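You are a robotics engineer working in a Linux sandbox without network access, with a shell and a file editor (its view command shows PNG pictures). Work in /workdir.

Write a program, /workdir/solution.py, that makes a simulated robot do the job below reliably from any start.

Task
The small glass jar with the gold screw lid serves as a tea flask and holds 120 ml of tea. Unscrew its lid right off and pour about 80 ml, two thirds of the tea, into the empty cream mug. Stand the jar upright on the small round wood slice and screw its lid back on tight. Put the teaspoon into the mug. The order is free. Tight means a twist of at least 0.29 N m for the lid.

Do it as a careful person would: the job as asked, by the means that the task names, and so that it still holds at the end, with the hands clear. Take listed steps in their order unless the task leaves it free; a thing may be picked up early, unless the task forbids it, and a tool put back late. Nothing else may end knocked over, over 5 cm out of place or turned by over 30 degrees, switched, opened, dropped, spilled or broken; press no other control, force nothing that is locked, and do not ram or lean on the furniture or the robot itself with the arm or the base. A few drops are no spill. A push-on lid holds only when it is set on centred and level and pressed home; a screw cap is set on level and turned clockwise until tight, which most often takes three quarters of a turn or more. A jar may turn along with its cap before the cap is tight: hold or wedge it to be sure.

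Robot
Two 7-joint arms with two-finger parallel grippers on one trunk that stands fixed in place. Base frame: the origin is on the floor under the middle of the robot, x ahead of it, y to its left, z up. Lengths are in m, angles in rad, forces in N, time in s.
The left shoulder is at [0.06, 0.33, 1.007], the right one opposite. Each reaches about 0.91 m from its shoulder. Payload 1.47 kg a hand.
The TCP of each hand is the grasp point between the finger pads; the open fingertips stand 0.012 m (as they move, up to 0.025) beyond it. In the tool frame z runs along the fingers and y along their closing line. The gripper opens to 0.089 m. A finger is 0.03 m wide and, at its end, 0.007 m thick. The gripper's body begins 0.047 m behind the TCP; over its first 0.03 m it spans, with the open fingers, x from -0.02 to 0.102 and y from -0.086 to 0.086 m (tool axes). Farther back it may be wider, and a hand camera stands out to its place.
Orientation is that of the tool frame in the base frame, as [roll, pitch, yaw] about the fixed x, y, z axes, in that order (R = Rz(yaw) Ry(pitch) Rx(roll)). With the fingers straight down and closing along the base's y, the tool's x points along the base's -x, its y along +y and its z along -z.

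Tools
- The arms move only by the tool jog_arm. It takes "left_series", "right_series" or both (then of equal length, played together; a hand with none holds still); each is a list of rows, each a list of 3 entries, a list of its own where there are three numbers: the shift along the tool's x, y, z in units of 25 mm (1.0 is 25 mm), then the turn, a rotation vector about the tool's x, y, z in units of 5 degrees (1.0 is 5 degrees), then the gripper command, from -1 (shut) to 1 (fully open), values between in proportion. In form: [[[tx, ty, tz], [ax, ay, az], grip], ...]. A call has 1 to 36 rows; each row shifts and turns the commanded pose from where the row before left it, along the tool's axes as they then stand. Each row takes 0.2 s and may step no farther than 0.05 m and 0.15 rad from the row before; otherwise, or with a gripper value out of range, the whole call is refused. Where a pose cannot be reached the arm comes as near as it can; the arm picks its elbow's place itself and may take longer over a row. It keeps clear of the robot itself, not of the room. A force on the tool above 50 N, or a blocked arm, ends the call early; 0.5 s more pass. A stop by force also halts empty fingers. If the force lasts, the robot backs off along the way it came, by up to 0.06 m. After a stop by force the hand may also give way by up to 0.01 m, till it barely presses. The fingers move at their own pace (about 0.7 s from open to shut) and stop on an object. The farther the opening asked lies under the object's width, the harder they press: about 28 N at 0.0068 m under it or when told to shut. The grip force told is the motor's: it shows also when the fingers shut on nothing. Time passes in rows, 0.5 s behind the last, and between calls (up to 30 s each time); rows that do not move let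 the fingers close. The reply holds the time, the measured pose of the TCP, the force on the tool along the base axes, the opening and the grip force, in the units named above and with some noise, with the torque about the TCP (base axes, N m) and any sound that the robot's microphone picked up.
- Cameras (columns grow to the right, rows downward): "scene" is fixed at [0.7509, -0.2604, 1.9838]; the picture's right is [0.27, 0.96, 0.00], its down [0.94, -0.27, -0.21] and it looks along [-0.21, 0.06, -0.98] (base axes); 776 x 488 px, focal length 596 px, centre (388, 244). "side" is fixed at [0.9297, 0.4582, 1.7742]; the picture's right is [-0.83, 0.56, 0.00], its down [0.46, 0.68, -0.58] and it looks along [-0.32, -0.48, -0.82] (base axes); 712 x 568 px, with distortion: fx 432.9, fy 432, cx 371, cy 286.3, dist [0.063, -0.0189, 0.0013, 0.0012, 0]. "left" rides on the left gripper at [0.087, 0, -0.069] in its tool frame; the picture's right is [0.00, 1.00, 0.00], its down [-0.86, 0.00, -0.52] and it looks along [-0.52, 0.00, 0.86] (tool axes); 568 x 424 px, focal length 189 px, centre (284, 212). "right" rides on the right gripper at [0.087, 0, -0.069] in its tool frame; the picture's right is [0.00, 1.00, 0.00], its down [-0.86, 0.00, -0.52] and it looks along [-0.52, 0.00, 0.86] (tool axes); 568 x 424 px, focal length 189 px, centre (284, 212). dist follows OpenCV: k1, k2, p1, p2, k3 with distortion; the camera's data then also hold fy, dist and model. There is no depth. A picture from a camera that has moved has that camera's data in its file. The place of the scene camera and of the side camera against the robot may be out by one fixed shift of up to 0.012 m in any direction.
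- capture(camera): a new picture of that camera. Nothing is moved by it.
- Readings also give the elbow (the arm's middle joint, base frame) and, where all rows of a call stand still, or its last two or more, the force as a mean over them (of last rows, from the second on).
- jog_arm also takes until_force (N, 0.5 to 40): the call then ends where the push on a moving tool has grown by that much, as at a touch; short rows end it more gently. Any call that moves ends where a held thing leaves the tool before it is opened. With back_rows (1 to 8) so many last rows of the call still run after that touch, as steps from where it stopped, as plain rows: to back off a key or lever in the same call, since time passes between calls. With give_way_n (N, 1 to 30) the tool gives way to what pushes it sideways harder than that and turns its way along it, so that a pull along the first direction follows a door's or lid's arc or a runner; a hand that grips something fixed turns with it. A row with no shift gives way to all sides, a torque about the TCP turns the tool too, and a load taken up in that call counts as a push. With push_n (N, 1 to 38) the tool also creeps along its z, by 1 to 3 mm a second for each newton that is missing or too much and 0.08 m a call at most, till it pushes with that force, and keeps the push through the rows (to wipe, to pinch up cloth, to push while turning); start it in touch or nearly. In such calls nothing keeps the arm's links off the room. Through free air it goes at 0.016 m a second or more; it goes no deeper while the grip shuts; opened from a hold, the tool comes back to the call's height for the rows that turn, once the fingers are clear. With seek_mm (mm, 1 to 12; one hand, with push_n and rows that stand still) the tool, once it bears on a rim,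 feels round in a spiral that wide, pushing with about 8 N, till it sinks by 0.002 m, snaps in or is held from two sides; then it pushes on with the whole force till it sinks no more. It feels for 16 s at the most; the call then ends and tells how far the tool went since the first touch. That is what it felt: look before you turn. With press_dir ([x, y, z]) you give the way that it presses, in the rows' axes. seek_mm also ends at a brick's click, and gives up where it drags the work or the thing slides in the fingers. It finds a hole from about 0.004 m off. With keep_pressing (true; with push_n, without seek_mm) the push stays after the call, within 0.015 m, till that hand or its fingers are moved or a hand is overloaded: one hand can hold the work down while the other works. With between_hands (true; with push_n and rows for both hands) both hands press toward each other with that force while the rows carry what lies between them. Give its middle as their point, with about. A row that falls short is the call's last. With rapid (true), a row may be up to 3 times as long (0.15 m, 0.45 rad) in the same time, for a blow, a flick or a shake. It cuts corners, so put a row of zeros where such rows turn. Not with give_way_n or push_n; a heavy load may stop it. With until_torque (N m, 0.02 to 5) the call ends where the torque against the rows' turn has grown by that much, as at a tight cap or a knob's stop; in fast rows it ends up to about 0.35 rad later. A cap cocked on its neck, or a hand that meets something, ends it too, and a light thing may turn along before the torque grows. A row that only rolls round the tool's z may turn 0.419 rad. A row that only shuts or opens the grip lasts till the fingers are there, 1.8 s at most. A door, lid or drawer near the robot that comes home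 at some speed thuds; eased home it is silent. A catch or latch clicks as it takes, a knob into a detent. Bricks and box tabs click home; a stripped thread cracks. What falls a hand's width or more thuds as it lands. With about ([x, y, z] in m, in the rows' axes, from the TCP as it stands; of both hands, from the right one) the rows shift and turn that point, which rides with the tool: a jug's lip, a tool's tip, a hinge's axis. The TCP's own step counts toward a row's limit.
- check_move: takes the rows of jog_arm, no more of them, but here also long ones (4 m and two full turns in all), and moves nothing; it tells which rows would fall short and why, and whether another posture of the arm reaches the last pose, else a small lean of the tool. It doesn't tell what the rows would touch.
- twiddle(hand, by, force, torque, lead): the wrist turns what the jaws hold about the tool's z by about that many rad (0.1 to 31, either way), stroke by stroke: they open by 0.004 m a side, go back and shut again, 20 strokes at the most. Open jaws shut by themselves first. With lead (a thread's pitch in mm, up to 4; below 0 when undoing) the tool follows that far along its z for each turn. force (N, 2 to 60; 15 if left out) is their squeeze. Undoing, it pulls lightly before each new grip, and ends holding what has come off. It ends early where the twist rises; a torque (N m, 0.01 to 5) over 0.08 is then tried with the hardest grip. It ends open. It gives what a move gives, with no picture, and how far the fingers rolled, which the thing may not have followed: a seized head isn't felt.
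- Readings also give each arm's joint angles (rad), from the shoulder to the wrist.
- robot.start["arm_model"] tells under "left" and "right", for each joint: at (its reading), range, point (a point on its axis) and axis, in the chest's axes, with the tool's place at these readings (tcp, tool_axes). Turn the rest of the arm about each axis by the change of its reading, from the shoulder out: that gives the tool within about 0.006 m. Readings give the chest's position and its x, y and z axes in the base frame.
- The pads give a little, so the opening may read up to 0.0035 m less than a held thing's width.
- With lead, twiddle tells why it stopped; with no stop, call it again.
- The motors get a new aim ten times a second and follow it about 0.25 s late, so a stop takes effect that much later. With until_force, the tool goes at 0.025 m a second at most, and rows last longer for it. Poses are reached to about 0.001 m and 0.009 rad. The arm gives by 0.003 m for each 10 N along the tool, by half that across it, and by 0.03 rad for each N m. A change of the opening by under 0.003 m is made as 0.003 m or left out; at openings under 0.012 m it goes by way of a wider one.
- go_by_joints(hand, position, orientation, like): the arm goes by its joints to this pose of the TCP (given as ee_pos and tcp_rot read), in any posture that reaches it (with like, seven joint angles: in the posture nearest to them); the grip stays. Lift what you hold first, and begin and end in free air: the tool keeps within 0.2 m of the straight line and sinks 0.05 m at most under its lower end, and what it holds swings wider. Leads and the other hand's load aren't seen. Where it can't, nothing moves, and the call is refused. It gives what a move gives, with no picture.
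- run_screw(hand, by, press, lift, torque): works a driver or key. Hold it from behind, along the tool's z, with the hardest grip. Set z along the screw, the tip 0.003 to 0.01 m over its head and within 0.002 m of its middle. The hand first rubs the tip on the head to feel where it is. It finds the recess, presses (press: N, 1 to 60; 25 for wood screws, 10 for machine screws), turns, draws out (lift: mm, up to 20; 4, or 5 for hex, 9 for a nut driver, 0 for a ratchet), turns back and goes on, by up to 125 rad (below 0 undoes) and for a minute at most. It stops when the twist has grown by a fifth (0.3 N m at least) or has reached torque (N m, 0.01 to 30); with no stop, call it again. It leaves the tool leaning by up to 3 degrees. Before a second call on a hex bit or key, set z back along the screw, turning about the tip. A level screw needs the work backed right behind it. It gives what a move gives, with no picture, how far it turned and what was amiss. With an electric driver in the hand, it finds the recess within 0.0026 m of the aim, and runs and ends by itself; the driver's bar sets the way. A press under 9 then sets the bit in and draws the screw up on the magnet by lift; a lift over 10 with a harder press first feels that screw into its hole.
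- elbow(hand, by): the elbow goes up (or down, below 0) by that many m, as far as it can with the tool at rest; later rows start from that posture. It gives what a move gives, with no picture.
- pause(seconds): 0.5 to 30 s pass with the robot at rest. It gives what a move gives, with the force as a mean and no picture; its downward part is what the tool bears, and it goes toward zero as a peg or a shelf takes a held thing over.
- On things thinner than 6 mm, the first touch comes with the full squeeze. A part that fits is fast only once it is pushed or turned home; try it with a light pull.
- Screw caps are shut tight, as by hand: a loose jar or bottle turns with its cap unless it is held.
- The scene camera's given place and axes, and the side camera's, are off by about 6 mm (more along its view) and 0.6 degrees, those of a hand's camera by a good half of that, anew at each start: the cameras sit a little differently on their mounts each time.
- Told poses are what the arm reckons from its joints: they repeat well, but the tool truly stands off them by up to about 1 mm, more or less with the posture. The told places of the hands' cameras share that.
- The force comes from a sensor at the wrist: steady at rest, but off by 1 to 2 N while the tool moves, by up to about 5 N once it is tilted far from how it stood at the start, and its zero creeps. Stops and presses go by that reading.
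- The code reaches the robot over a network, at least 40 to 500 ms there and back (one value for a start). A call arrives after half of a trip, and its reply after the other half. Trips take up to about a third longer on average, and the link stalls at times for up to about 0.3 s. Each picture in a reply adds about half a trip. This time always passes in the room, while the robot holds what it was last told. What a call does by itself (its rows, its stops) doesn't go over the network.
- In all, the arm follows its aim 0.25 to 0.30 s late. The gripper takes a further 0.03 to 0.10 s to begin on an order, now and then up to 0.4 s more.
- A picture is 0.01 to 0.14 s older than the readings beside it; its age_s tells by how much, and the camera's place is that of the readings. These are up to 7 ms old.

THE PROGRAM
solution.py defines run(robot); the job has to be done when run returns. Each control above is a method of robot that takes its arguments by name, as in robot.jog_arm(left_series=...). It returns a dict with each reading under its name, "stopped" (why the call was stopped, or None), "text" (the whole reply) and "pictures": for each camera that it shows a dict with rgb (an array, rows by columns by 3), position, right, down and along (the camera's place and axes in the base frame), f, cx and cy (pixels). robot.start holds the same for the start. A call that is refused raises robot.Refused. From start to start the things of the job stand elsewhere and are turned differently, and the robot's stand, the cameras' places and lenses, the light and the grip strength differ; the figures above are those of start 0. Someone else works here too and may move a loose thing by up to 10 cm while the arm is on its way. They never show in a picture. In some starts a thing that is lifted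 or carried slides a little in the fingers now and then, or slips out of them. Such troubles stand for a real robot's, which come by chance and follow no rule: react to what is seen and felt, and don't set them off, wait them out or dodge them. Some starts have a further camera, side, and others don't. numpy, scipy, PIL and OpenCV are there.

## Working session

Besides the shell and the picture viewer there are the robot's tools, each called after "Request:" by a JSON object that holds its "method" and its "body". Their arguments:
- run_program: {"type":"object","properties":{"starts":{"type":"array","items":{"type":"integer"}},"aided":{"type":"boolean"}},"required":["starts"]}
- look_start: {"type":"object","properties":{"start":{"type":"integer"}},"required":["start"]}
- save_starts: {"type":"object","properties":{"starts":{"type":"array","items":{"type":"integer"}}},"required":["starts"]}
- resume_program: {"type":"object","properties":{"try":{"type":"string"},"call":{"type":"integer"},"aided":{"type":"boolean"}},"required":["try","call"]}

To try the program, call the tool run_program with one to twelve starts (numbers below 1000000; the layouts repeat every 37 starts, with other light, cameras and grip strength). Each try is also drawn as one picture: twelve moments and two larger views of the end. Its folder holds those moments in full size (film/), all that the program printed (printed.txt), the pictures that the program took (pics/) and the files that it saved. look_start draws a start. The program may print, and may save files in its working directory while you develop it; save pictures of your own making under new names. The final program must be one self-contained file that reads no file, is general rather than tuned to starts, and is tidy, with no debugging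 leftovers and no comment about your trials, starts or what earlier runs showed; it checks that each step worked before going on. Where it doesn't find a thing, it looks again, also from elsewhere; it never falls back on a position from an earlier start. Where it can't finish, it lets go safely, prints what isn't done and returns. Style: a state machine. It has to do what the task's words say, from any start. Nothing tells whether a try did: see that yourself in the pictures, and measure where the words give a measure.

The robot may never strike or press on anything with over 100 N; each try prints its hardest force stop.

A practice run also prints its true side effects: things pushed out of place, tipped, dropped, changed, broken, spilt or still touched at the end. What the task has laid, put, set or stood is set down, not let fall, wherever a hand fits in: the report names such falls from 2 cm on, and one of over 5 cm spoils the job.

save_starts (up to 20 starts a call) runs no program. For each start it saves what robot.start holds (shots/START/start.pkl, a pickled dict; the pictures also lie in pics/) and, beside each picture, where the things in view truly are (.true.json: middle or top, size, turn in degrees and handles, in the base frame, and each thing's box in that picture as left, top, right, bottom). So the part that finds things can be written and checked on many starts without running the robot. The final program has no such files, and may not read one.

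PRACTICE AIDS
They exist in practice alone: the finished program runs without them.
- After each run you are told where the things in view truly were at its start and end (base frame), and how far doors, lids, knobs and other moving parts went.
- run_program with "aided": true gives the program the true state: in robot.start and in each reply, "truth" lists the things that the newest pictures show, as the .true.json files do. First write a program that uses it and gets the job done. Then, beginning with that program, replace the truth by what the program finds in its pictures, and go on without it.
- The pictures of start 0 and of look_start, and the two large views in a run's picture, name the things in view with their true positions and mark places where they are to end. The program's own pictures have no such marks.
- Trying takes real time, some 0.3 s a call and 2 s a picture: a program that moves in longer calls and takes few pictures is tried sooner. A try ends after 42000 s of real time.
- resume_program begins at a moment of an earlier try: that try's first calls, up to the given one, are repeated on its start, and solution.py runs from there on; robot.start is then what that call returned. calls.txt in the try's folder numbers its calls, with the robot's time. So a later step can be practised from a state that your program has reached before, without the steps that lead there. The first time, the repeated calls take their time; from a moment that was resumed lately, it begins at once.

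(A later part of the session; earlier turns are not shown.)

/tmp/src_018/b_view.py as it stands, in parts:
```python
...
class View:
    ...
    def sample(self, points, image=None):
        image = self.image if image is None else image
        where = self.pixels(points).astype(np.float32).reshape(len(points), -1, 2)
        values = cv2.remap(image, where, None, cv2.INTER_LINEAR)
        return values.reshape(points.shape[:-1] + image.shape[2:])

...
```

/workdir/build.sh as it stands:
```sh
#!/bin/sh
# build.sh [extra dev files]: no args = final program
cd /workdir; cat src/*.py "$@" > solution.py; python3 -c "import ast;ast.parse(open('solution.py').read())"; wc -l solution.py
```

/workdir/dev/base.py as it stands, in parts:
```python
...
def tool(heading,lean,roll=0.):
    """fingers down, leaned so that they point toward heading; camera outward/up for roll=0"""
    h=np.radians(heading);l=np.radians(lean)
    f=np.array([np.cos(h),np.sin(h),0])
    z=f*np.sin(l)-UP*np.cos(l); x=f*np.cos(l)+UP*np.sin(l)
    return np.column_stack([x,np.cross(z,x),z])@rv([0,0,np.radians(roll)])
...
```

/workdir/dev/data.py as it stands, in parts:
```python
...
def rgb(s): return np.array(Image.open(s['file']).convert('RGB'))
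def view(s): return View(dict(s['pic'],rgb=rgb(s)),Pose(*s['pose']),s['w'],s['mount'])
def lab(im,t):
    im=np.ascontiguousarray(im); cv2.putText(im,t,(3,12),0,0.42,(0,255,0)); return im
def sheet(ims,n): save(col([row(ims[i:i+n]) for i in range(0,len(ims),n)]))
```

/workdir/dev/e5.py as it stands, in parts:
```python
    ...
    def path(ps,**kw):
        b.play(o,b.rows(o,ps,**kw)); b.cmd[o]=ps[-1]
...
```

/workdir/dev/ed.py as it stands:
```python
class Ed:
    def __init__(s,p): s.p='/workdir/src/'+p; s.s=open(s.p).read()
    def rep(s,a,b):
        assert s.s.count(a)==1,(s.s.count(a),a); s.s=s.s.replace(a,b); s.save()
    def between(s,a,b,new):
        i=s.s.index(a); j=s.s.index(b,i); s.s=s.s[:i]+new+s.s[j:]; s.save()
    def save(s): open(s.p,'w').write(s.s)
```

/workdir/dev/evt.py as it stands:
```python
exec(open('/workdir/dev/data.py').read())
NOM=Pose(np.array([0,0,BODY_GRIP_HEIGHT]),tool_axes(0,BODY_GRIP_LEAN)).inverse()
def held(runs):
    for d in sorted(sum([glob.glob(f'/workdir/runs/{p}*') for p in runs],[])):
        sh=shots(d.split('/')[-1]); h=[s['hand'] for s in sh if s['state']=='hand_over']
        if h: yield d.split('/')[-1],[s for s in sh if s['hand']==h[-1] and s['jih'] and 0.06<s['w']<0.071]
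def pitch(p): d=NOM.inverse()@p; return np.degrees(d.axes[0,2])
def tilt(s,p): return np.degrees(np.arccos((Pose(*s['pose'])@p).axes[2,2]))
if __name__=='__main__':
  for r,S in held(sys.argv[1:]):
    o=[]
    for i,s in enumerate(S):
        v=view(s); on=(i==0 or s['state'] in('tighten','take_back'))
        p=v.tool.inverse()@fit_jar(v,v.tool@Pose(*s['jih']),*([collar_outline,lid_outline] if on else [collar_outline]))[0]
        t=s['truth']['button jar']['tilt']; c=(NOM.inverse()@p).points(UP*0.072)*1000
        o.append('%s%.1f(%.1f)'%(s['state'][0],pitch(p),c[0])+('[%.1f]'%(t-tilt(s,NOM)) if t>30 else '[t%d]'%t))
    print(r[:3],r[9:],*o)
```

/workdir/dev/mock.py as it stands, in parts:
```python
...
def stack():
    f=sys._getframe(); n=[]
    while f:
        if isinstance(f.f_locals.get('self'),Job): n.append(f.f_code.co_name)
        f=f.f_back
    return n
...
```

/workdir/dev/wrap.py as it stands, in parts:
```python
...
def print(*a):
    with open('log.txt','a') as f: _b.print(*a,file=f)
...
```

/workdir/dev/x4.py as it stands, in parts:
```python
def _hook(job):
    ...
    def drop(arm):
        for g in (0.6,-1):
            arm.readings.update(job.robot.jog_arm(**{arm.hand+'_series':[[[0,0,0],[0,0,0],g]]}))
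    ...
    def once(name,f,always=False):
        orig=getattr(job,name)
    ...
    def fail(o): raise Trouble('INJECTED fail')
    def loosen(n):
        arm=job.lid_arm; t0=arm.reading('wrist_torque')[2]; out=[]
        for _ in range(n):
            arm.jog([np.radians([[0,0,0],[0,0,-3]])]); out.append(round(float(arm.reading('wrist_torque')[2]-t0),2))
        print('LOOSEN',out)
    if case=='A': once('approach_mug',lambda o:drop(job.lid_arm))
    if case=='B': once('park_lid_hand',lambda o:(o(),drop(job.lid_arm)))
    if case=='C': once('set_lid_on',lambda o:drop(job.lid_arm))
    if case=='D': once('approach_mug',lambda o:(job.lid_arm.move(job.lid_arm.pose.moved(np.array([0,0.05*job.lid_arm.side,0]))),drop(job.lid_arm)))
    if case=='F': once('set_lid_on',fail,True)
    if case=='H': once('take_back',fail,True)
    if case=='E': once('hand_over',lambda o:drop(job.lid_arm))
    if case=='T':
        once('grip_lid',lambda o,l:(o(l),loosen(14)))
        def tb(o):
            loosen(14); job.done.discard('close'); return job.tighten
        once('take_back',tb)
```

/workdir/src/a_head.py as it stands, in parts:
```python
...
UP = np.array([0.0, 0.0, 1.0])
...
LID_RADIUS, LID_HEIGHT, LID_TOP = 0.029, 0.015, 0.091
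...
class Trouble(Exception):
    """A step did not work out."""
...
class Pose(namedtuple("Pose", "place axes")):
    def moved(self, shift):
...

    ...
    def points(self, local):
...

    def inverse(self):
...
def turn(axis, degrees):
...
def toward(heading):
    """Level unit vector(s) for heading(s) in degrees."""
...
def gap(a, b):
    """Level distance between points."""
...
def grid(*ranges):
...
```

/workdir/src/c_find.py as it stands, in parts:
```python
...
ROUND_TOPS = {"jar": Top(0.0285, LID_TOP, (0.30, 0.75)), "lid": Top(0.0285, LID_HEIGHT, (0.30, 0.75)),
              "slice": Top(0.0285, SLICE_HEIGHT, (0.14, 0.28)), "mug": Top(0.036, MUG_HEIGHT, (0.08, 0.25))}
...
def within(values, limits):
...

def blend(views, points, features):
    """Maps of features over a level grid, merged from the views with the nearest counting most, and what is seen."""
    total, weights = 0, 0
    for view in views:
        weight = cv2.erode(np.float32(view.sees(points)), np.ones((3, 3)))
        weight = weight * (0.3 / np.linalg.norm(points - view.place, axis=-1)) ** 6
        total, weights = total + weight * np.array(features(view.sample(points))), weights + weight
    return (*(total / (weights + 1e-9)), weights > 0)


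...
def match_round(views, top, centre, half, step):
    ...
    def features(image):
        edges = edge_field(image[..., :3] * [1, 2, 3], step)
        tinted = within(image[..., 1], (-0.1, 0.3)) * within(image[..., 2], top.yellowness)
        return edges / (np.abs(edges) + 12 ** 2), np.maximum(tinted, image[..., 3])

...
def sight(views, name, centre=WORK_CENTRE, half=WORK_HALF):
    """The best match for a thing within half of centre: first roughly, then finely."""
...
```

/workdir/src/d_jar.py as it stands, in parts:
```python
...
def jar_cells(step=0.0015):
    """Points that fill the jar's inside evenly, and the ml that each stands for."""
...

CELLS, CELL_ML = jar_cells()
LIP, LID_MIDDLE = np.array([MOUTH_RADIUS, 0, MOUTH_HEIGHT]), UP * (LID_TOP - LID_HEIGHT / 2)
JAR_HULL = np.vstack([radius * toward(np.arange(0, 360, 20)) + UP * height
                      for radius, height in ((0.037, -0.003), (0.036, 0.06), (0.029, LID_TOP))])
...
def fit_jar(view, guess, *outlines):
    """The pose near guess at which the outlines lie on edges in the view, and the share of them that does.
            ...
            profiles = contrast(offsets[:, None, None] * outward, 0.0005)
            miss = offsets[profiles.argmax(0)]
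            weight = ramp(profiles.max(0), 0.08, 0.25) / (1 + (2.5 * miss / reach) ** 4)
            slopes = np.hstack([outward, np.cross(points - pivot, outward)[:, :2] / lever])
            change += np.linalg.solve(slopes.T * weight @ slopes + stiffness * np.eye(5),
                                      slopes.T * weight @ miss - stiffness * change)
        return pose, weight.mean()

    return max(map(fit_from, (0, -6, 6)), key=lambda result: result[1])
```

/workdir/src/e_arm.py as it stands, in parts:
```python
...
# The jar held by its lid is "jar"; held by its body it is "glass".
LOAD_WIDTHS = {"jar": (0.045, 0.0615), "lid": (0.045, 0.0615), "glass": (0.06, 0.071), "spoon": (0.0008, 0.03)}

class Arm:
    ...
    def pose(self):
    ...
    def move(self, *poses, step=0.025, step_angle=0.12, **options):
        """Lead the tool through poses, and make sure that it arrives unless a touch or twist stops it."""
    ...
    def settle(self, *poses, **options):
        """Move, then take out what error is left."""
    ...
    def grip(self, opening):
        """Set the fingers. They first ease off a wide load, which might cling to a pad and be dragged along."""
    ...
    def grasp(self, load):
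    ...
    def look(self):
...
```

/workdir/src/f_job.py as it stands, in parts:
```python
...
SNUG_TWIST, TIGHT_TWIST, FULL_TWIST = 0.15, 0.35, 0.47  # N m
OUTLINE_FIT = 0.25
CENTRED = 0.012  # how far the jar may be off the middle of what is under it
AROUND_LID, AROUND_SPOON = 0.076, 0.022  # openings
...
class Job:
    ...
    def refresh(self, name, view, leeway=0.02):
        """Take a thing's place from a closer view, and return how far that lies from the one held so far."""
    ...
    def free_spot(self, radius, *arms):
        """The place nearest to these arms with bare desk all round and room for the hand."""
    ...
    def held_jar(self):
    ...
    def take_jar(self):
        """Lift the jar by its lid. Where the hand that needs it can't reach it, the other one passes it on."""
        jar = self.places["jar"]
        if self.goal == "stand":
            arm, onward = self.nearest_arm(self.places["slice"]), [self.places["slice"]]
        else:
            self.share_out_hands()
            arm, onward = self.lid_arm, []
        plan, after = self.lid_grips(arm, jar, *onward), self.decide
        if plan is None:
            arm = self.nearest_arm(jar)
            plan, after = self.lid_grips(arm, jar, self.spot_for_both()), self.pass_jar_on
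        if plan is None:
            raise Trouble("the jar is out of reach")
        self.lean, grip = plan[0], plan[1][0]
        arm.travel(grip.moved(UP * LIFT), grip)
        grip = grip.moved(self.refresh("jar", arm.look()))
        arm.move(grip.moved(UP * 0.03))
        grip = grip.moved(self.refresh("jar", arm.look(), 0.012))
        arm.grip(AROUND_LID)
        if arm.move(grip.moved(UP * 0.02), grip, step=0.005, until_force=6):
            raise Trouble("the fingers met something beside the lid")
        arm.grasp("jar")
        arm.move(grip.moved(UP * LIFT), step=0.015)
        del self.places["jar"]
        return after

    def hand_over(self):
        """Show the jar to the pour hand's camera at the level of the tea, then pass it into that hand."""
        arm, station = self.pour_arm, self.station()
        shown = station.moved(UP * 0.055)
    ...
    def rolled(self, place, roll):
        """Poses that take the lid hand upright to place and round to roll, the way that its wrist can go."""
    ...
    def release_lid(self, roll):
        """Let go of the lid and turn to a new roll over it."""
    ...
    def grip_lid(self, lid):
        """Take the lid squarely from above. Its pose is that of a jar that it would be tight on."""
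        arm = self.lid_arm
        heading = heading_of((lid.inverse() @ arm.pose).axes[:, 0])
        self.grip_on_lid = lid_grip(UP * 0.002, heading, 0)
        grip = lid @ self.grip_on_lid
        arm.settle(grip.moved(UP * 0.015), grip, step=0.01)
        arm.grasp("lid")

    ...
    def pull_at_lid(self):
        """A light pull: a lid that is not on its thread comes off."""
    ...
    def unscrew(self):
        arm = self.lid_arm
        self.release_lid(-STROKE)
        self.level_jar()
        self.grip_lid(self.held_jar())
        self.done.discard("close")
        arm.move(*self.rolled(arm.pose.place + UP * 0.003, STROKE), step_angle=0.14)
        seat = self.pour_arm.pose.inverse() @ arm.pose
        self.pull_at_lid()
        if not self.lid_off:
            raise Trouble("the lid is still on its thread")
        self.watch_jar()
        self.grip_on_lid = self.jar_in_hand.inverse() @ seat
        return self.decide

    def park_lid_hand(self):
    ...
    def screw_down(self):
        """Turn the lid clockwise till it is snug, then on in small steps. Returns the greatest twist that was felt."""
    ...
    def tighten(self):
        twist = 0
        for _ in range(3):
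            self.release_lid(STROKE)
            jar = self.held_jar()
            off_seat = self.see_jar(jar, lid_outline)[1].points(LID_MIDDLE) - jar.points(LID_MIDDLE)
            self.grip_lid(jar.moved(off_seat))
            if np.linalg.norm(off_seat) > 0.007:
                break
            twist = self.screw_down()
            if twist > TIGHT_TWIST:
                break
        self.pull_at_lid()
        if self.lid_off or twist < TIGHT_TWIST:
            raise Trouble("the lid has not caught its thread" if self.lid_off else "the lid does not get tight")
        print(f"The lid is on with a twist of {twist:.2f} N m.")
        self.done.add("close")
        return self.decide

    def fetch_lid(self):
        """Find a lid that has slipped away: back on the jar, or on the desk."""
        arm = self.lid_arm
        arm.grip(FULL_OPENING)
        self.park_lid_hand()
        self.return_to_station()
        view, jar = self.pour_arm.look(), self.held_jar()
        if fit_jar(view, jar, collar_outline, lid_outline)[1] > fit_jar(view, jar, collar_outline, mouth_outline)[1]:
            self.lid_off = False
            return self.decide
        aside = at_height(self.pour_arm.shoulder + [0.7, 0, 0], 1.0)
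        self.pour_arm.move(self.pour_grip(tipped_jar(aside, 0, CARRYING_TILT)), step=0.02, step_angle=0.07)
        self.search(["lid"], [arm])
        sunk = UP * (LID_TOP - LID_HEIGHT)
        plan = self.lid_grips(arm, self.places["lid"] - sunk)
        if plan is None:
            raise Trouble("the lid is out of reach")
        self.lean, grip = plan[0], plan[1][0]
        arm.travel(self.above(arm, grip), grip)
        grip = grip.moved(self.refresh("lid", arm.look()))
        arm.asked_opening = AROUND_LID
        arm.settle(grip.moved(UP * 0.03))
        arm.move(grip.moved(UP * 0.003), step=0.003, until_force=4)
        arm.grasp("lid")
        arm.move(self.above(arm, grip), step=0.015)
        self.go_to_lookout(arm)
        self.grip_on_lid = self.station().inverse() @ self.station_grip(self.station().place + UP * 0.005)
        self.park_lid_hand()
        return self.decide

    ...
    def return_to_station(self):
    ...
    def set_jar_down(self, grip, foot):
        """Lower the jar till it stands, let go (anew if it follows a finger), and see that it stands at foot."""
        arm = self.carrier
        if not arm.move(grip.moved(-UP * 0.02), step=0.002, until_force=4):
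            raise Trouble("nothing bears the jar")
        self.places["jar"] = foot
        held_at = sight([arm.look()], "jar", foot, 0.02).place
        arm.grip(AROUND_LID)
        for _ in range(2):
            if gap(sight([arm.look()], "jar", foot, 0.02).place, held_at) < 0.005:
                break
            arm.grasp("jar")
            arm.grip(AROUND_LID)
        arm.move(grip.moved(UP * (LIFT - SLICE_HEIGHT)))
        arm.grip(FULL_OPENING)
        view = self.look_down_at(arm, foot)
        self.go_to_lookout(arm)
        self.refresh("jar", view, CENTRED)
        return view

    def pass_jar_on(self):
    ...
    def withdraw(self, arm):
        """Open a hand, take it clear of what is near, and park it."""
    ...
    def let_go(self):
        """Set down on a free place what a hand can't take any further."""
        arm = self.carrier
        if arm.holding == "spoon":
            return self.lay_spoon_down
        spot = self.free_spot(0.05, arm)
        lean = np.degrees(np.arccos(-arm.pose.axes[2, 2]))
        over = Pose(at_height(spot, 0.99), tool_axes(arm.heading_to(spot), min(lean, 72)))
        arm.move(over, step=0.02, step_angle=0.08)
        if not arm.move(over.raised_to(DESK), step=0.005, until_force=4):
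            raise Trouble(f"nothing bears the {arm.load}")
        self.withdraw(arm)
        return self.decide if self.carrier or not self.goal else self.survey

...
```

```bash
cd /workdir; for s in 19 29 30; do grep -E "(unscrew|tighten) jog . 1 " runs/024_start$s/log.txt | grep -oE " w 0\.0[45][0-9]* " | sort | uniq -c | tr '\n' ' '; echo; done; cat runs/02[03]*/log.txt runs/019*/log.txt | grep -E "(unscrew|tighten|set_lid_on) jog" | grep -oE " w 0\.0[45][0-9]" | sort | uniq -c
cat > /tmp/h.py <<'EOF'
__name__='x'
exec(open('/workdir/dev/evt.py').read())
on,off=[],[]
for r,S in held(['020','023','024']):
    for i,s in enumerate(S):
        if s['state'] in('pour','approach_mug'): continue
        T=s['truth']
        if 'lid' not in T: continue
        v=view(s); jar=v.tool@Pose(*s['jih'])
        is_on=np.linalg.norm(np.array(T['lid']['centre'])-jar.points(LID_MIDDLE))<0.012 and 'lid' in s['new']
        im=v.sample(jar.points(LID_MIDDLE+LID_RADIUS*toward(np.arange(130,231,5))))
        (on if is_on else off).append((round(float(np.median(im[:,2])),2),round(float(np.median(im[:,1])),2),r[2]+r[9:]+s['state'][:3]))
print(len(on),sorted(on)[:8],sorted(on)[-3:]); print(len(off),sorted(off)[-14:])
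EOF
python3 /tmp/h.py
```

```text
      2  w 0.0504        1  w 0.0516        1  w 0.054        1  w 0.0547        1  w 0.0569        1  w 0.0571        1  w 0.0581  
      2  w 0.0504        1  w 0.0517        1  w 0.054        1  w 0.0547        2  w 0.0573        1  w 0.0588  
      1  w 0.0508        1  w 0.0512        1  w 0.0517        1  w 0.0544        1  w 0.0548        1  w 0.0571        1  w 0.0575        1  w 0.0584  
    134  w 0.056
    303  w 0.057
     10  w 0.058
      1  w 0.059
79 [(0.02, 0.08, '419fet'), (0.02, 0.16, '419fet'), (0.03, 0.16, '419fet'), (0.48, 0.19, '393tak'), (0.48, 0.2, '068uns'), (0.48, 0.2, '319tak'), (0.49, 0.19, '019tak'), (0.49, 0.19, '37uns')] [(0.52, 0.21, '429uns'), (0.53, 0.21, '333tak'), (0.54, 0.21, '010tig')]
80 [(0.03, 0.01, '37uns'), (0.03, 0.01, '393uns'), (0.03, 0.01, '428fet'), (0.03, 0.02, '028uns'), (0.03, 0.02, '034set'), (0.03, 0.02, '319set'), (0.03, 0.02, '393set'), (0.03, 0.02, '429fet'), (0.03, 0.02, '430tak'), (0.03, 0.02, '430tig'), (0.03, 0.03, '328uns'), (0.03, 0.03, '47tak'), (0.04, 0.28, '049set'), (0.06, 0.11, '430fet')]
```

```bash
cd /workdir && cat > /tmp/h2.py <<'EOF'
__name__='x'
exec(open('/workdir/dev/evt.py').read())
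for r,S in held(['024_start19']):
    ims=[]
    for s in S[:6]:
        print(s['n'],s['state'],s['truth']['lid']['centre'],s['truth']['lid'].get('tilt'),s['truth']['button jar']['centre'],'lid' in s['new'])
        ims.append(lab(rgb(s),'%d %s'%(s['n'],s['state'])))
    sheet(ims,3)
EOF
python3 /tmp/h2.py
```

```text
44 unscrew [0.678, -0.181, 1.012] 0 [0.678, -0.181, 0.972] True
52 unscrew [0.678, -0.179, 1.047] 0 [0.677, -0.181, 0.971] True
58 fetch_lid [0.677, -0.187, 1.02] 20 [0.679, -0.182, 0.973] True
77 fetch_lid [0.677, -0.188, 1.02] 21 [0.679, -0.181, 0.973] True
96 fetch_lid [0.677, -0.188, 1.02] 20 [0.679, -0.182, 0.974] True
113 approach_mug [0.546, 0.024, 0.941] 52 [0.521, 0.046, 0.908] True
```

View /tmp/m.png

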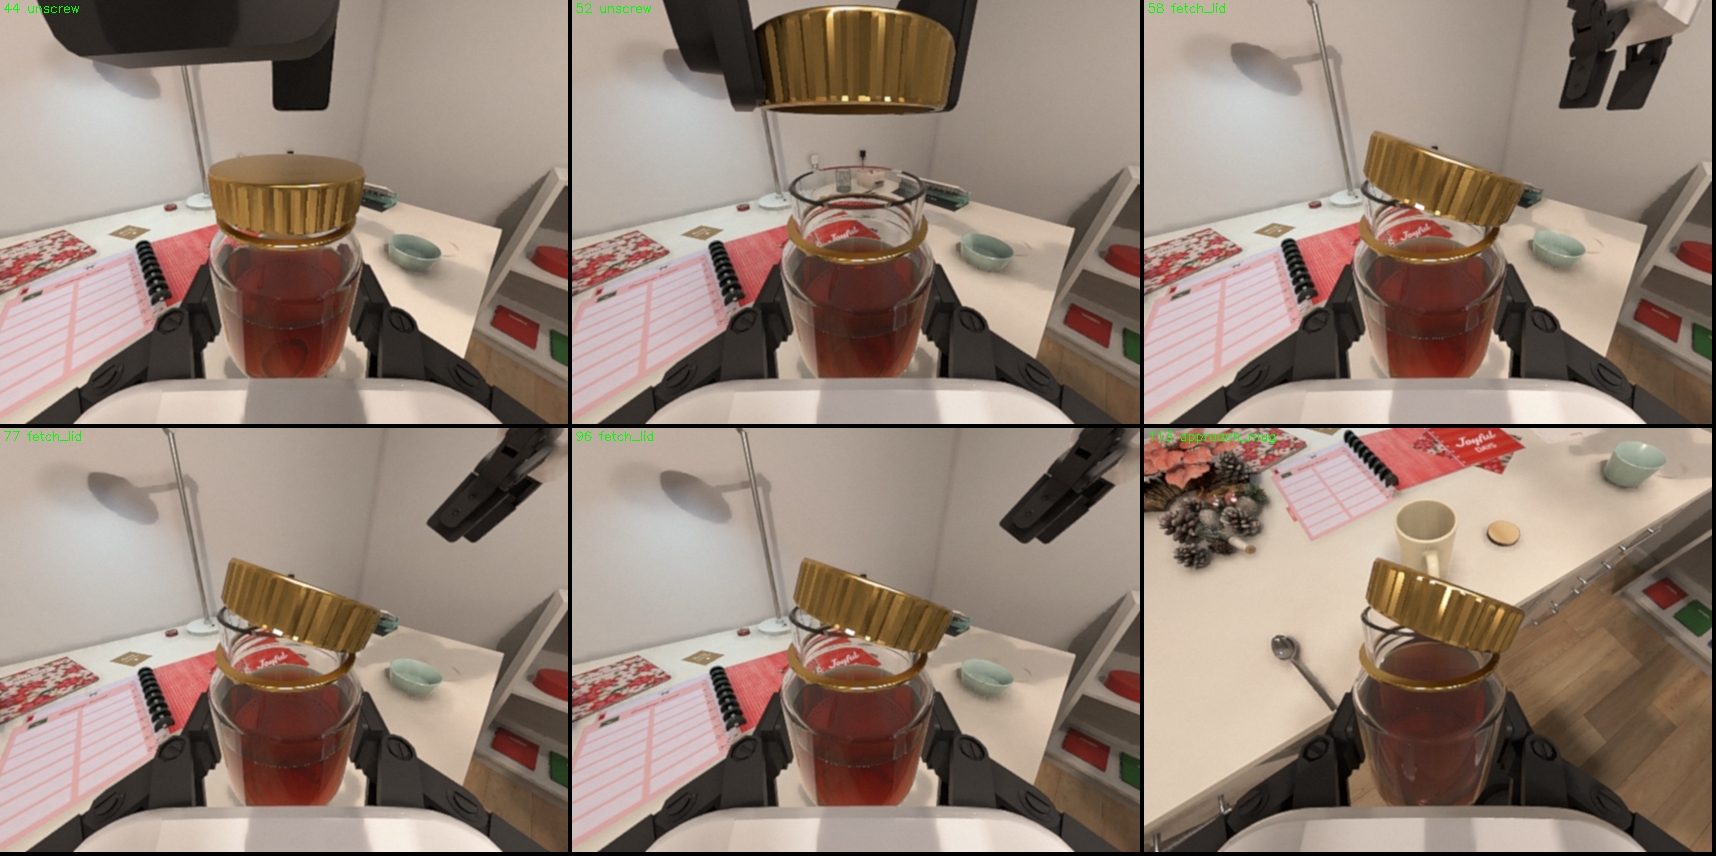

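```bash
cd /workdir && cat > /tmp/e.py <<'EOF'
import sys; sys.path.insert(0,'dev')
from ed import Ed
e=Ed('d_jar.py')
e.rep('''    return max(map(fit_from, (0, -6, 6)), key=lambda result: result[1])
''','''    return max(map(fit_from, (0, -6, 6)), key=lambda result: result[1])


def is_seated(lid, jar):
    return np.linalg.norm(lid.place - jar.place) < 0.007


def lid_on_jar(view, jar):
    """How the lid lies on the jar, seated or cocked, as the pose of a jar that it would be tight on; or None."""
    neck = view.sample(jar.points(grid([-0.02], np.linspace(-0.025, 0.025, 11), np.linspace(0.082, 0.1, 10))[0]))
    if tinted_like(neck, ROUND_TOPS["lid"]).mean() < 0.3:
        return None
    lid, fit = fit_jar(view, jar, lid_outline)
    fits = [(jar.moved(lid.points(LID_MIDDLE) - jar.points(LID_MIDDLE)), fit)]
    if fit < OUTLINE_FIT or not is_seated(fits[0][0], jar):
        for heading in range(0, 360, 45):
            axes, middle = turn(toward(heading + 90), 20), LID_MIDDLE + 0.007 * (toward(heading) + UP)
            fits.append(fit_jar(view, jar @ Pose(middle - axes @ LID_MIDDLE, axes), lid_outline))
    return max(fits, key=lambda result: result[1])[0]
''')
e.rep('CELLS, CELL_ML = jar_cells()\n','CELLS, CELL_ML = jar_cells()\nOUTLINE_FIT = 0.25\n')
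e=Ed('c_find.py')
e.rep('''def blend(views''','''def tinted_like(image, top):
    return within(image[..., 1], (-0.1, 0.3)) * within(image[..., 2], top.yellowness)


def blend(views''')
e.rep('''        tinted = within(image[..., 1], (-0.1, 0.3)) * within(image[..., 2], top.yellowness)
''','')
e.rep('np.maximum(tinted, image[..., 3])','np.maximum(tinted_like(image, top), image[..., 3])')
e=Ed('e_arm.py')
e.rep('"lid": (0.045, 0.0615)','"lid": (0.054, 0.0615)')
e=Ed('f_job.py')
e.rep('OUTLINE_FIT = 0.25\n','')
e.between('            jar = self.held_jar()\n            off_seat','            twist = self.screw_down()','''            lid = lid_on_jar(self.pour_arm.look(), self.held_jar())
            if lid is None:
                self.lid_off = True
                raise Trouble("the lid is not on the jar")
            self.grip_lid(lid)
            if not is_seated(lid, self.held_jar()):
                break
''')
e.between('        view, jar = self.pour_arm.look(), self.held_jar()','        aside = at_height','''        lid = lid_on_jar(self.pour_arm.look(), self.held_jar())
        if lid:
            arm.move(*self.rolled(lid.points(UP * LID_TOP) + UP * 0.04, 0))
            self.grip_lid(lid)
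            self.pull_at_lid()
            return self.decide
''')
e.rep('''        arm.settle(grip.moved(UP * 0.015), grip, step=0.01)
''','''        arm.settle(grip.moved(0.02 * lid.axes[:, 2]), grip, step=0.01)
''')
e.rep('''        arm.grasp("jar")
        self.withdraw(self.pour_arm)
''','''        arm.grasp("jar")
        if not self.lid_off and "close" not in self.done:
            self.pull_at_lid()
            if self.lid_off:
                arm.load = "lid"
                raise Trouble("the lid does not bear the jar")
        self.withdraw(self.pour_arm)
''')
e.rep('''        self.refresh("jar", view, CENTRED)
        return view
''','''        if not self.lid_off:
            self.refresh("jar", view, CENTRED)
        return view
''')
e.rep('''            if gap(sight([arm.look()], "jar", foot, 0.02).place, held_at) < 0.005:''','''            if self.lid_off or gap(sight([arm.look()], "jar", foot, 0.02).place, held_at) < 0.005:''')
e.rep('''        spot = self.free_spot(0.05, arm)
''','''        if self.pour_arm.holding == "glass" and not (self.lid_off and arm.holding == "lid"):
            self.return_to_station()
            self.release_lid(0)
            self.park_lid_hand()
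            arm = self.pour_arm
        spot = self.free_spot(0.05, arm)
''')
EOF
python3 /tmp/e.py; cat > /tmp/h.py <<'EOF'
__name__='x'
exec(open('/workdir/dev/evt.py').read())
on,off=[],[]
for r,S in held(['020','023','024']):
    for i,s in enumerate(S):
        if s['state'] in('pour','approach_mug'): continue
        T=s['truth']
        if 'lid' not in T: continue
        v=view(s); jar=v.tool@Pose(*s['jih'])
        is_on=np.linalg.norm(np.array(T['lid']['centre'])-jar.points(LID_MIDDLE))<0.013 and 'lid' in s['new']
        neck = v.sample(jar.points(grid([-0.02], np.linspace(-0.025, 0.025, 11), np.linspace(0.082, 0.1, 10))[0]))
        (on if is_on else off).append((round(float(tinted_like(neck, ROUND_TOPS["lid"]).mean()),2),r[2]+r[9:]+s['state'][:3]))
        if s['state'] in('fetch_lid','tighten') and is_on:
            l=lid_on_jar(v,jar); print(r,s['state'],is_seated(l,jar),'%.1f'%(1000*np.linalg.norm(l.place-jar.place)),(l.points(LID_MIDDLE)-T['lid']['centre'])*1000,np.degrees((jar.inverse()@l).axes[:2,2]).round(),T['lid']['tilt'])
print(len(on),sorted(on)[:8]); print(len(off),sorted(off)[-8:])
EOF
python3 /tmp/h.py
```

```text
020_start10 tighten True 3.9 [ 1.721 -1.495 -1.372] [-0.  0.] 0
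020_start19 tighten True 3.5 [ 2.234  0.637 -0.407] [-0.  0.] 1
020_start27 tighten True 3.0 [ 1.957 -0.691 -0.302] [ 0. -0.] 0
020_start28 tighten True 3.1 [ 0.375 -0.528 -0.316] [-0. -0.] 0
020_start34 tighten True 3.1 [2.623 0.287 0.225] [0. 0.] 0
020_start36 tighten True 3.1 [1.979 1.009 0.785] [-0.  0.] 0
020_start49 tighten True 2.9 [ 0.738 -0.897 -0.554] [0. 0.] 0
020_start58 tighten True 3.1 [ 1.338 -0.157 -1.012] [-0. -0.] 1
020_start68 tighten True 3.7 [ 1.128 -1.437 -0.17 ] [-0. -0.] 1
020_start88 tighten True 3.3 [ 1.484 -1.116 -0.611] [-0. -0.] 1
023_start19 tighten True 3.5 [ 2.192  0.488 -0.846] [-0. -0.] 1
023_start28 tighten True 3.1 [ 0.411 -0.891  0.015] [ 0. -0.] 0
023_start29 tighten True 2.6 [-0.356 -0.779 -3.798] [0. 0.] 0
023_start30 tighten True 3.2 [ 1.359 -0.876 -1.628] [ 0. -0.] 0
023_start33 tighten True 3.0 [ 0.019 -2.389 -1.726] [-0. -0.] 1
023_start65 tighten True 2.9 [ 0.214 -0.454 -0.513] [0. 0.] 1
023_start7 tighten True 3.1 [ 1.177 -1.621 -0.95 ] [-0.  0.] 0
023_start74 tighten True 3.4 [ 1.076 -0.822 -0.609] [ 0. -0.] 1
023_start8 tighten True 3.5 [ 1.903 -1.407 -0.721] [-0.  0.] 0
023_start93 tighten True 2.7 [ 1.125 -0.876 -1.333] [0. 0.] 0
024_start19 fetch_lid True 3.3 [ 3.116  6.037 -9.745] [ 0. -0.] 20
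024_start19 fetch_lid True 3.5 [ 3.469  7.965 -9.427] [ 0. -0.] 21
024_start19 fetch_lid True 3.5 [ 3.281  8.011 -8.714] [ 0. -0.] 20
024_start28 tighten True 3.8 [ 0.762 -0.581 -0.135] [0. 0.] 0
024_start33 tighten True 2.9 [ 0.419 -2.974 -1.667] [-0. -0.] 0
024_start74 tighten True 3.1 [ 1.548 -1.049 -1.239] [0. 0.] 1
024_start74 tighten True 2.2 [ 1.749 -0.473 -0.879] [0. 0.] 0
024_start8 tighten True 3.3 [ 2.243 -1.485 -0.822] [ 0. -0.] 0
79 [(0.28, '010tak'), (0.36, '329tak'), (0.37, '019uns'), (0.37, '328tak'), (0.37, '374uns'), (0.37, '38uns'), (0.38, '028tak'), (0.38, '058tak')]
80 [(0.01, '330set'), (0.01, '365uns'), (0.01, '38set'), (0.01, '393set'), (0.01, '428fet'), (0.01, '430tig'), (0.02, '429tak'), (0.03, '049set')]
```

```bash
cd /workdir && cat > /tmp/h.py <<'EOF'
__name__='x'
exec(open('/workdir/dev/evt.py').read())
for r,S in held(['023_start2','023_start3','024']):
    for i,s in enumerate(S):
        T=s['truth']
        if 'lid' not in T or s['state'] not in('fetch_lid','tighten'): continue
        v=view(s); jar=v.tool@Pose(*s['jih'])
        if not(np.linalg.norm(np.array(T['lid']['centre'])-jar.points(LID_MIDDLE))<0.013 and 'lid' in s['new']): continue
        t0=time.time(); l0,f0=fit_jar(v,jar,lid_outline); fits=[]
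        for heading in range(0, 360, 45):
            axes, middle = turn(toward(heading + 90), 20), LID_MIDDLE + 0.007 * (toward(heading) + UP)
            fits.append(fit_jar(v, jar @ Pose(middle - axes @ LID_MIDDLE, axes), lid_outline))
        l,f=max(fits,key=lambda x:x[1])
        print(r,'%.2f'%f0,'|',*['%.2f'%x[1] for x in fits],((l.points(LID_MIDDLE)-T['lid']['centre'])*1000).round(1),np.degrees((jar.inverse()@l).axes[:2,2]).round(),T['lid']['tilt'],'%.1fs'%(time.time()-t0))
EOF
python3 /tmp/h.py
```

```text
023_start28 0.76 | 0.76 0.41 0.26 0.53 0.51 0.49 0.27 0.44 [ 0.3 -0.8  0.1] [1. 0.] 0 1.6s
023_start29 0.51 | 0.47 0.45 0.31 0.42 0.51 0.55 0.29 0.47 [-0.3 -0.3 -5.8] [-3. -3.] 0 1.6s
023_start30 0.76 | 0.65 0.77 0.50 0.51 0.46 0.54 0.54 0.31 [ 1.2 -0.8 -1.7] [1. 0.] 0 1.6s
023_start33 0.78 | 0.58 0.34 0.32 0.53 0.41 0.50 0.28 0.33 [-1.1 -1.4 -4.4] [15.  0.] 1 1.7s
024_start19 0.39 | 0.74 0.36 0.26 0.31 0.30 0.26 0.70 0.77 [ 1.8  0.  -1.2] [  7. -18.] 20 1.6s
024_start19 0.38 | 0.21 0.35 0.27 0.29 0.30 0.28 0.72 0.74 [ 2.8  1.1 -0.3] [  7. -19.] 21 1.7s
024_start19 0.39 | 0.39 0.32 0.28 0.27 0.31 0.25 0.73 0.72 [2.6 1.1 0.5] [  7. -19.] 20 1.7s
024_start28 0.75 | 0.73 0.46 0.29 0.43 0.48 0.47 0.26 0.44 [ 0.7 -0.5 -0. ] [ 1. -0.] 0 1.7s
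024_start33 0.78 | 0.76 0.33 0.27 0.50 0.50 0.47 0.28 0.35 [ 0.4 -3.  -1.7] [1. 0.] 0 1.6s
024_start74 0.75 | 0.74 0.32 0.37 0.48 0.54 0.54 0.23 0.27 [ 1.5 -1.  -1.3] [1. 0.] 1 1.6s
024_start74 0.70 | 0.62 0.29 0.34 0.62 0.60 0.65 0.29 0.37 [ 0.1  0.8 -2.9] [-6. -1.] 0 1.6s
024_start8 0.78 | 0.51 0.27 0.46 0.53 0.47 0.55 0.50 0.32 [ 0.3 -0.2 -4.3] [-8. -2.] 0 1.7s
```

```bash
cd /workdir && cat > /tmp/e.py <<'EOF'
import sys; sys.path.insert(0,'dev')
from ed import Ed
e=Ed('d_jar.py')
i=e.s.index('    if tinted_like(neck')
e.s=e.s[:i]+'''    if tinted_like(neck, ROUND_TOPS["lid"]).mean() < 0.12:
        return None
    lid, fit = fit_jar(view, jar, lid_outline)
    fits = [(jar.moved(lid.points(LID_MIDDLE) - jar.points(LID_MIDDLE)), fit + 0.15)]
    for heading in range(0, 360, 45):
        axes, middle = turn(toward(heading + 90), 20), LID_MIDDLE + 0.007 * (toward(heading) + UP)
        fits.append(fit_jar(view, jar @ Pose(middle - axes @ LID_MIDDLE, axes), lid_outline))
    return max(fits, key=lambda result: result[1])[0]


'''
e.save()
EOF
python3 /tmp/e.py; python3 - <<'EOF'
s=open('/workdir/dev/x4.py').read()
s=s.replace("if case=='D': once('approach_mug',lambda o:(job.lid_arm.move(job.lid_arm.pose.moved(np.array([0,0.05*job.lid_arm.side,0]))),drop(job.lid_arm)))","if case=='D': once('approach_mug',lambda o:(job.lid_arm.move(job.lid_arm.pose.moved(np.array([-0.004,-0.004*job.lid_arm.side,0]))),drop(job.lid_arm)))")
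s=s.replace("if case=='E': once('hand_over',lambda o:drop(job.lid_arm))","if case=='E': once('set_lid_on',lambda o:drop(job.lid_arm))")
i=s.index("    if case=='T':")
s=s[:i]+"    if case=='T': once('approach_mug',lambda o:drop(job.lid_arm))\n"
s=s.replace("if case=='C': once('set_lid_on',lambda o:drop(job.lid_arm))","if case=='C': once('tighten',fail,True)")
open('/workdir/dev/x4.py','w').write(s)
EOF
grep -n "see_jar\|fit_jar\|sight" dev/mock.py | head
```

```text
69:def sight(views,name,centre=WORK_CENTRE,half=WORK_HALF):
74:fit_jar=lambda v,g,*o:(g,0.1 if M.rng.random()<3*M.fault or ("fetch_lid" in stack() and (lid_outline in o)!=M.lid_on) else 0.6)
```

```bash
cd /workdir && cat dev/mock.py; cat /tmp/t2.py
```

```text
"""Kinematic mock: planning feasibility + state machine logic, no pictures."""
exec(open('/workdir/dev/data.py').read())
import random, traceback, builtins
START=pickle.load(open('/workdir/shots/0/start.pkl','rb')); LS=pickle.load(open('/workdir/dev/layouts.pkl','rb'))
def stack():
    f=sys._getframe(); n=[]
    while f:
        if isinstance(f.f_locals.get('self'),Job): n.append(f.f_code.co_name)
        f=f.f_back
    return n
class V:
    def __init__(s,arm): s.tool=arm.pose; s.place=arm.pose.points(arm.mount)
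    def hide(s,p): pass
class Mock:
    class Refused(Exception): pass
    def __init__(s,w,fault=0,seed=0):
        s.start=START; s.w=w; s.fault=fault; s.rng=random.Random(seed); s.log=[]; s.held={}; s.lid_on=True; s.n=0; s.minfree=1; s.states=[]; s.poured=0
    def arm(s,h): return s.job.arms[HANDS.index(h)]
    def reply(s,a,q,w=None,stopped=None):
        s.n+=1; assert s.n<5000,'endless'
        st=[x for x in stack() if x!='run'][-1]
        if not s.states or s.states[-1]!=st+a.hand[0].upper() and s.states[-1][:-1]!=st: s.states.append(st+a.hand[0].upper())
        p=a.kinematics(q)[0]; h=a.hand
        r={h+'_ee_pos':p.place,h+'_tcp_rot':Rotation.from_matrix(p.axes).as_euler('xyz'),h+'_joint angles':q,'stopped':stopped}
        if w is not None: r[h+'_grip_width']=w
        r[h+'_wrist_torque']=[0,0,0.5*('screw_down' in stack())]
        if h in s.held and s.held[h][0]!='glass' and s.rng.random()<s.fault and not (s.held[h][0]=='lid' and s.lid_on):
            k=s.held.pop(h)[0]; r[h+'_grip_width']=0.0; s.log.append('SLIP '+k)
            if not (k=='jar' and s.held): s.w[k]=np.array([np.clip(p.place[0],0.62,0.75),p.place[1],DESK])
        return r
    def go_by_joints(s,hand,position,like,orientation):
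        if s.rng.random()<s.fault: raise s.Refused('fault')
        return s.reply(s.arm(hand),np.array(like))
    def jog_arm(s,**k):
        h='left' if 'left_series' in k else 'right'; a=s.arm(h); p=a.pose; q=a.reading('joint angles'); st=stack(); w=None
        if s.rng.random()<s.fault: return s.reply(a,q,None,'blocked (fault)')
        g=(k[h+'_series'][0][2]+1)/2*FULL_OPENING
        if g>0:
            w=g
            if h in s.held:
                kind,rel=s.held.pop(h); at=p@rel
                if kind in('jar','spoon') and not s.held and 'put_spoon_in' not in st:
                    s.w[kind]=at_height(at.place,DESK)
                    if at.place[2]>DESK+0.02: s.log.append('DROPPED '+kind)
                    if kind=='spoon': s.w['sh']=heading_of(at.axes[:,0])
                if kind=='glass' and not s.held and p.place[2]>0.85: s.log.append('DROPPED glass')
                if kind=='lid' and not s.lid_on:
                    if 'tighten' in st: s.lid_on=True
                    elif p.place[2]>0.85: s.log.append('DROPPED lid')
        elif h not in s.held and float(a.reading('grip_width'))>0.001:
            kind='spoon' if 'take_spoon' in st else 'glass' if 'hand_over' in st else 'jar' if {'take_jar','take_back'}&set(st) else 'lid'
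            at=Pose(s.w.pop(kind),turn(UP,s.w['sh'] if kind=='spoon' else 0)) if kind in s.w else s.job.station()
            s.held[h]=(kind,p.inverse()@at); w={'spoon':0.008,'glass':0.066}.get(kind,0.057)
        for t,r,_ in k[h+'_series']:
            n=p@Pose(np.array(t)*0.025,Rotation.from_rotvec(np.radians(5*np.array(r))).as_matrix())
            assert np.linalg.norm(t)*0.025<=0.05 and np.radians(5*np.linalg.norm(r))<=0.15
            for m in steps_along(p,[n],0.02,0.06): q,f=a.solve(m,q)
            if f<s.minfree: s.minfree,s.minat=f,st[-2]
            p=n
            if 'until_torque' in k and a is s.job.lid_arm and s.job.roll_of(p)<-110: return s.reply(a,q,w,'asked')
            if 'until_force' in k:
                kind,rel=s.held.get(h,(None,None))
                if ('pull_at_lid' in st and 'tighten' in st or 'set_lid_on' in st and p.place[2]<(s.job.held_jar()@s.job.grip_on_lid).place[2]+0.001
                    or p.points(hand_points(g))[:,2].min()<DESK+0.0005 or kind in('jar','glass') and (p@rel).place[2]<DESK+0.001+0.008*('stand_jar' in st)): return s.reply(a,q,w,'asked')
        if 'pull_at_lid' in st: s.lid_on=False
        return s.reply(a,q,w)
Arm.look=lambda a:V(a)
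mount_error=lambda v:np.zeros(3)
def sight(views,name,centre=WORK_CENTRE,half=WORK_HALF):
    w=M.w
    if name not in w or M.rng.random()<3*M.fault or np.any(np.abs(w[name]-centre)[:2]>half) or name=='slice' and 'jar' in w and gap(w['jar'],w['slice'])<0.02: return Sighting(0.1,np.array(centre),0)
    return Sighting(0.9,at_height(w[name],centre[2]),w['sh'])
handle_heading=lambda v,m:M.w['hh']
fit_jar=lambda v,g,*o:(g,0.1 if M.rng.random()<3*M.fault or ("fetch_lid" in stack() and (lid_outline in o)!=M.lid_on) else 0.6)
tea_in_jar=lambda *a:120; tea_in_mug=lambda *a:80; spoon_in_mug=lambda *a:0.1 if "spoon" in M.w else 0.9
def bare_desk(views):
    P=patch(WORK_CENTRE,WORK_HALF,0.005,DESK).reshape(-1,3); b=np.minimum(P[:,0]-M.w['edge'],0.96-P[:,0])
    for n,r in(('mug',0.06),('jar',0.05),('slice',0.03),('dish',0.05)):
        if n in M.w: b=np.minimum(b,gap(P,M.w[n])-r)
    return P,b
def print(*a): M.log.append(' '.join(map(str,a)))
def world(k):
    T=LS[k%37]; w={n:true_place(T,n) for n in('jar','mug','slice','spoon')}; w['sh']=T['teaspoon']['yaw']; w['hh']=T['mug']['yaw']
    w['edge']=min(0.65,min(w[n][0] for n in('jar','mug','slice','spoon'))-0.06)
    if k>=37:
        r=np.random.default_rng(k)
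        while 1:
            v={n:w[n]+np.r_[r.uniform(-0.02,0.04),r.uniform(-0.06,0.06),0] for n in('jar','mug','slice','spoon')}
            if all(gap(v[a],v[b])>(0.14 if 'mug' in(a,b) or 'spoon' in (a,b) else 0.1) for a,b in itertools.combinations(v,2)): break
        w.update(v,sh=r.uniform(-180,180),hh=r.uniform(-180,180))
    return w
def trial(k,fault=0):
    global M
    M=Mock(world(k),fault,k); M.job=j=Job(M); t=time.time(); w0=dict(M.w)
    try: j.run()
    except Exception: M.log.append('CRASH '+traceback.format_exc()[-700:])
    notes=[f'{n}x {l}' for l,n in Counter(l for l in M.log if not l.startswith(('The mug holds','The job is done'))).items()]
    extra=[x for x in M.states if x[:-1] in('pass_jar_on','lay_spoon_down','let_go','fetch_lid')]
    return dict(k=k,notes=notes,extra=extra,roll=j.pour_roll,free=(round(M.minfree,3),M.minat),t=round(time.time()-t),states=M.states,pour=j.pour_arm.hand[0],d={n:[round(gap(w0[n],a.shoulder),2) for a in j.arms] for n in('jar','mug','slice','spoon')})
if __name__=='__main__':
    from multiprocessing import Pool
    a,b=int(sys.argv[1]),int(sys.argv[2]); fault=float(sys.argv[3]) if len(sys.argv)>3 else 0
    with Pool() as P: R=P.starmap(trial,[(k,fault) for k in range(a,b)],1)
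    for r in R:
        if fault:
            bad=[n for n in r['notes'] if any(x in n for x in('CRASH','DROPPED','Not done'))]
            if bad: builtins.print(r['k'],r['notes'] if len(sys.argv)>4 else bad)
        elif r['notes'] or r['extra'] or r['roll'] or r['free'][0]<0.03: builtins.print(r['k'],r['pour'],'roll',r['roll'],r['free'],r['t'],'s',*r['extra'],*r['notes'],str(r['d']).replace('np.float64','') if r['notes'] else '')
__name__='x'
exec(open('/workdir/dev/mock.py').read())
for k in map(int,sys.argv[2:]): r=trial(k,float(sys.argv[1])); builtins.print(k,' '.join(r['states'][2:]),'\n   ',' | '.join(x.replace('Trouble in ','') for x in M.log))
```

```bash
cd /workdir && python3 - <<'EOF'
s=open('dev/mock.py').read()
s=s.replace('''fit_jar=lambda v,g,*o:(g,0.1 if M.rng.random()<3*M.fault or ("fetch_lid" in stack() and (lid_outline in o)!=M.lid_on) else 0.6)''','''fit_jar=lambda v,g,*o:(g,0.1 if M.rng.random()<3*M.fault else 0.6)
lid_on_jar=lambda v,j:j if M.lid_on else None''')
s=s.replace("('The mug holds','The job is done')","('The mug holds','The job is done','The lid is on with')")
open('dev/mock.py','w').write(s)
EOF
nproc; ./build.sh dev/wrap.py dev/x4.py; timeout 550 python3 dev/mock.py 0 60 0.01 2>&1 | cut -c1-400 | tail -20
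```

```text
2
1507 solution.py
33 ['1x DROPPED spoon', '1x Not done: putting the teaspoon into the mug.']
39 ['1x DROPPED spoon', '1x Not done: putting the teaspoon into the mug.']
56 ['1x Not done: putting the teaspoon into the mug.']
```

```bash
cd /workdir && timeout 550 python3 /tmp/t2.py 0.01 33 39 56 | cut -c1-900
```

```text
33 take_jarR hand_overR unscrewR approach_mugR pourL set_lid_onL tightenR take_backL stand_jarR take_spoonL put_spoon_inL recoverL surveyL recoverL surveyL recoverL surveyL recoverL surveyL recoverL surveyL recoverL surveyL 
    unscrew: blocked (fault) | The mug holds about 80 ml of the jar's 120 ml. | The lid is on with a twist of 0.50 N m. | put_spoon_in: blocked (fault) | DROPPED spoon | take_spoon: the spoon can't be reached | take_spoon: the spoon can't be reached | take_spoon: the spoon can't be reached | take_spoon: the spoon can't be reached | take_spoon: the spoon can't be reached | Not done: putting the teaspoon into the mug.
39 take_jarR recoverL hand_overR unscrewR fetch_lidR approach_mugR pourL set_lid_onL tightenR take_backL stand_jarR take_spoonL put_spoon_inL recoverL surveyL recoverL surveyL recoverL surveyL recoverL surveyL recoverL surveyL recoverL surveyL 
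    take_jar: blocked (fault) | SLIP lid | unscrew: the lid has slipped out of the right hand | The mug holds about 80 ml of the jar's 120 ml. | The lid is on with a twist of 0.50 N m. | put_spoon_in: blocked (fault) | DROPPED spoon | survey: the mug is not where it was | take_spoon: the spoon can't be reached | take_spoon: the spoon can't be reached | take_spoon: the spoon can't be reached | take_spoon: the spoon can't be reached | Not done: putting the teaspoon into the mug.
56 take_jarR hand_overR unscrewR approach_mugR pourL fetch_lidR set_lid_onL tightenR take_backL stand_jarR take_spoonL put_spoon_inL recoverL surveyL recoverL surveyL recoverL surveyL recoverL surveyL recoverL surveyL recoverL surveyL 
    unscrew: blocked (fault) | unscrew: blocked (fault) | unscrew: blocked (fault) | SLIP lid | unscrew: the lid has slipped out of the right hand | The mug holds about 80 ml of the jar's 120 ml. | The lid is on with a twist of 0.50 N m. | SLIP spoon | put_spoon_in: the spoon has slipped out of the left hand | take_spoon: the spoon can't be reached | take_spoon: the spoon can't be reached | take_spoon: the spoon can't be reached | take_spoon: the spoon can't be reached | take_spoon: the spoon can't be reached | Not done: putting the teaspoon into the mug.
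```

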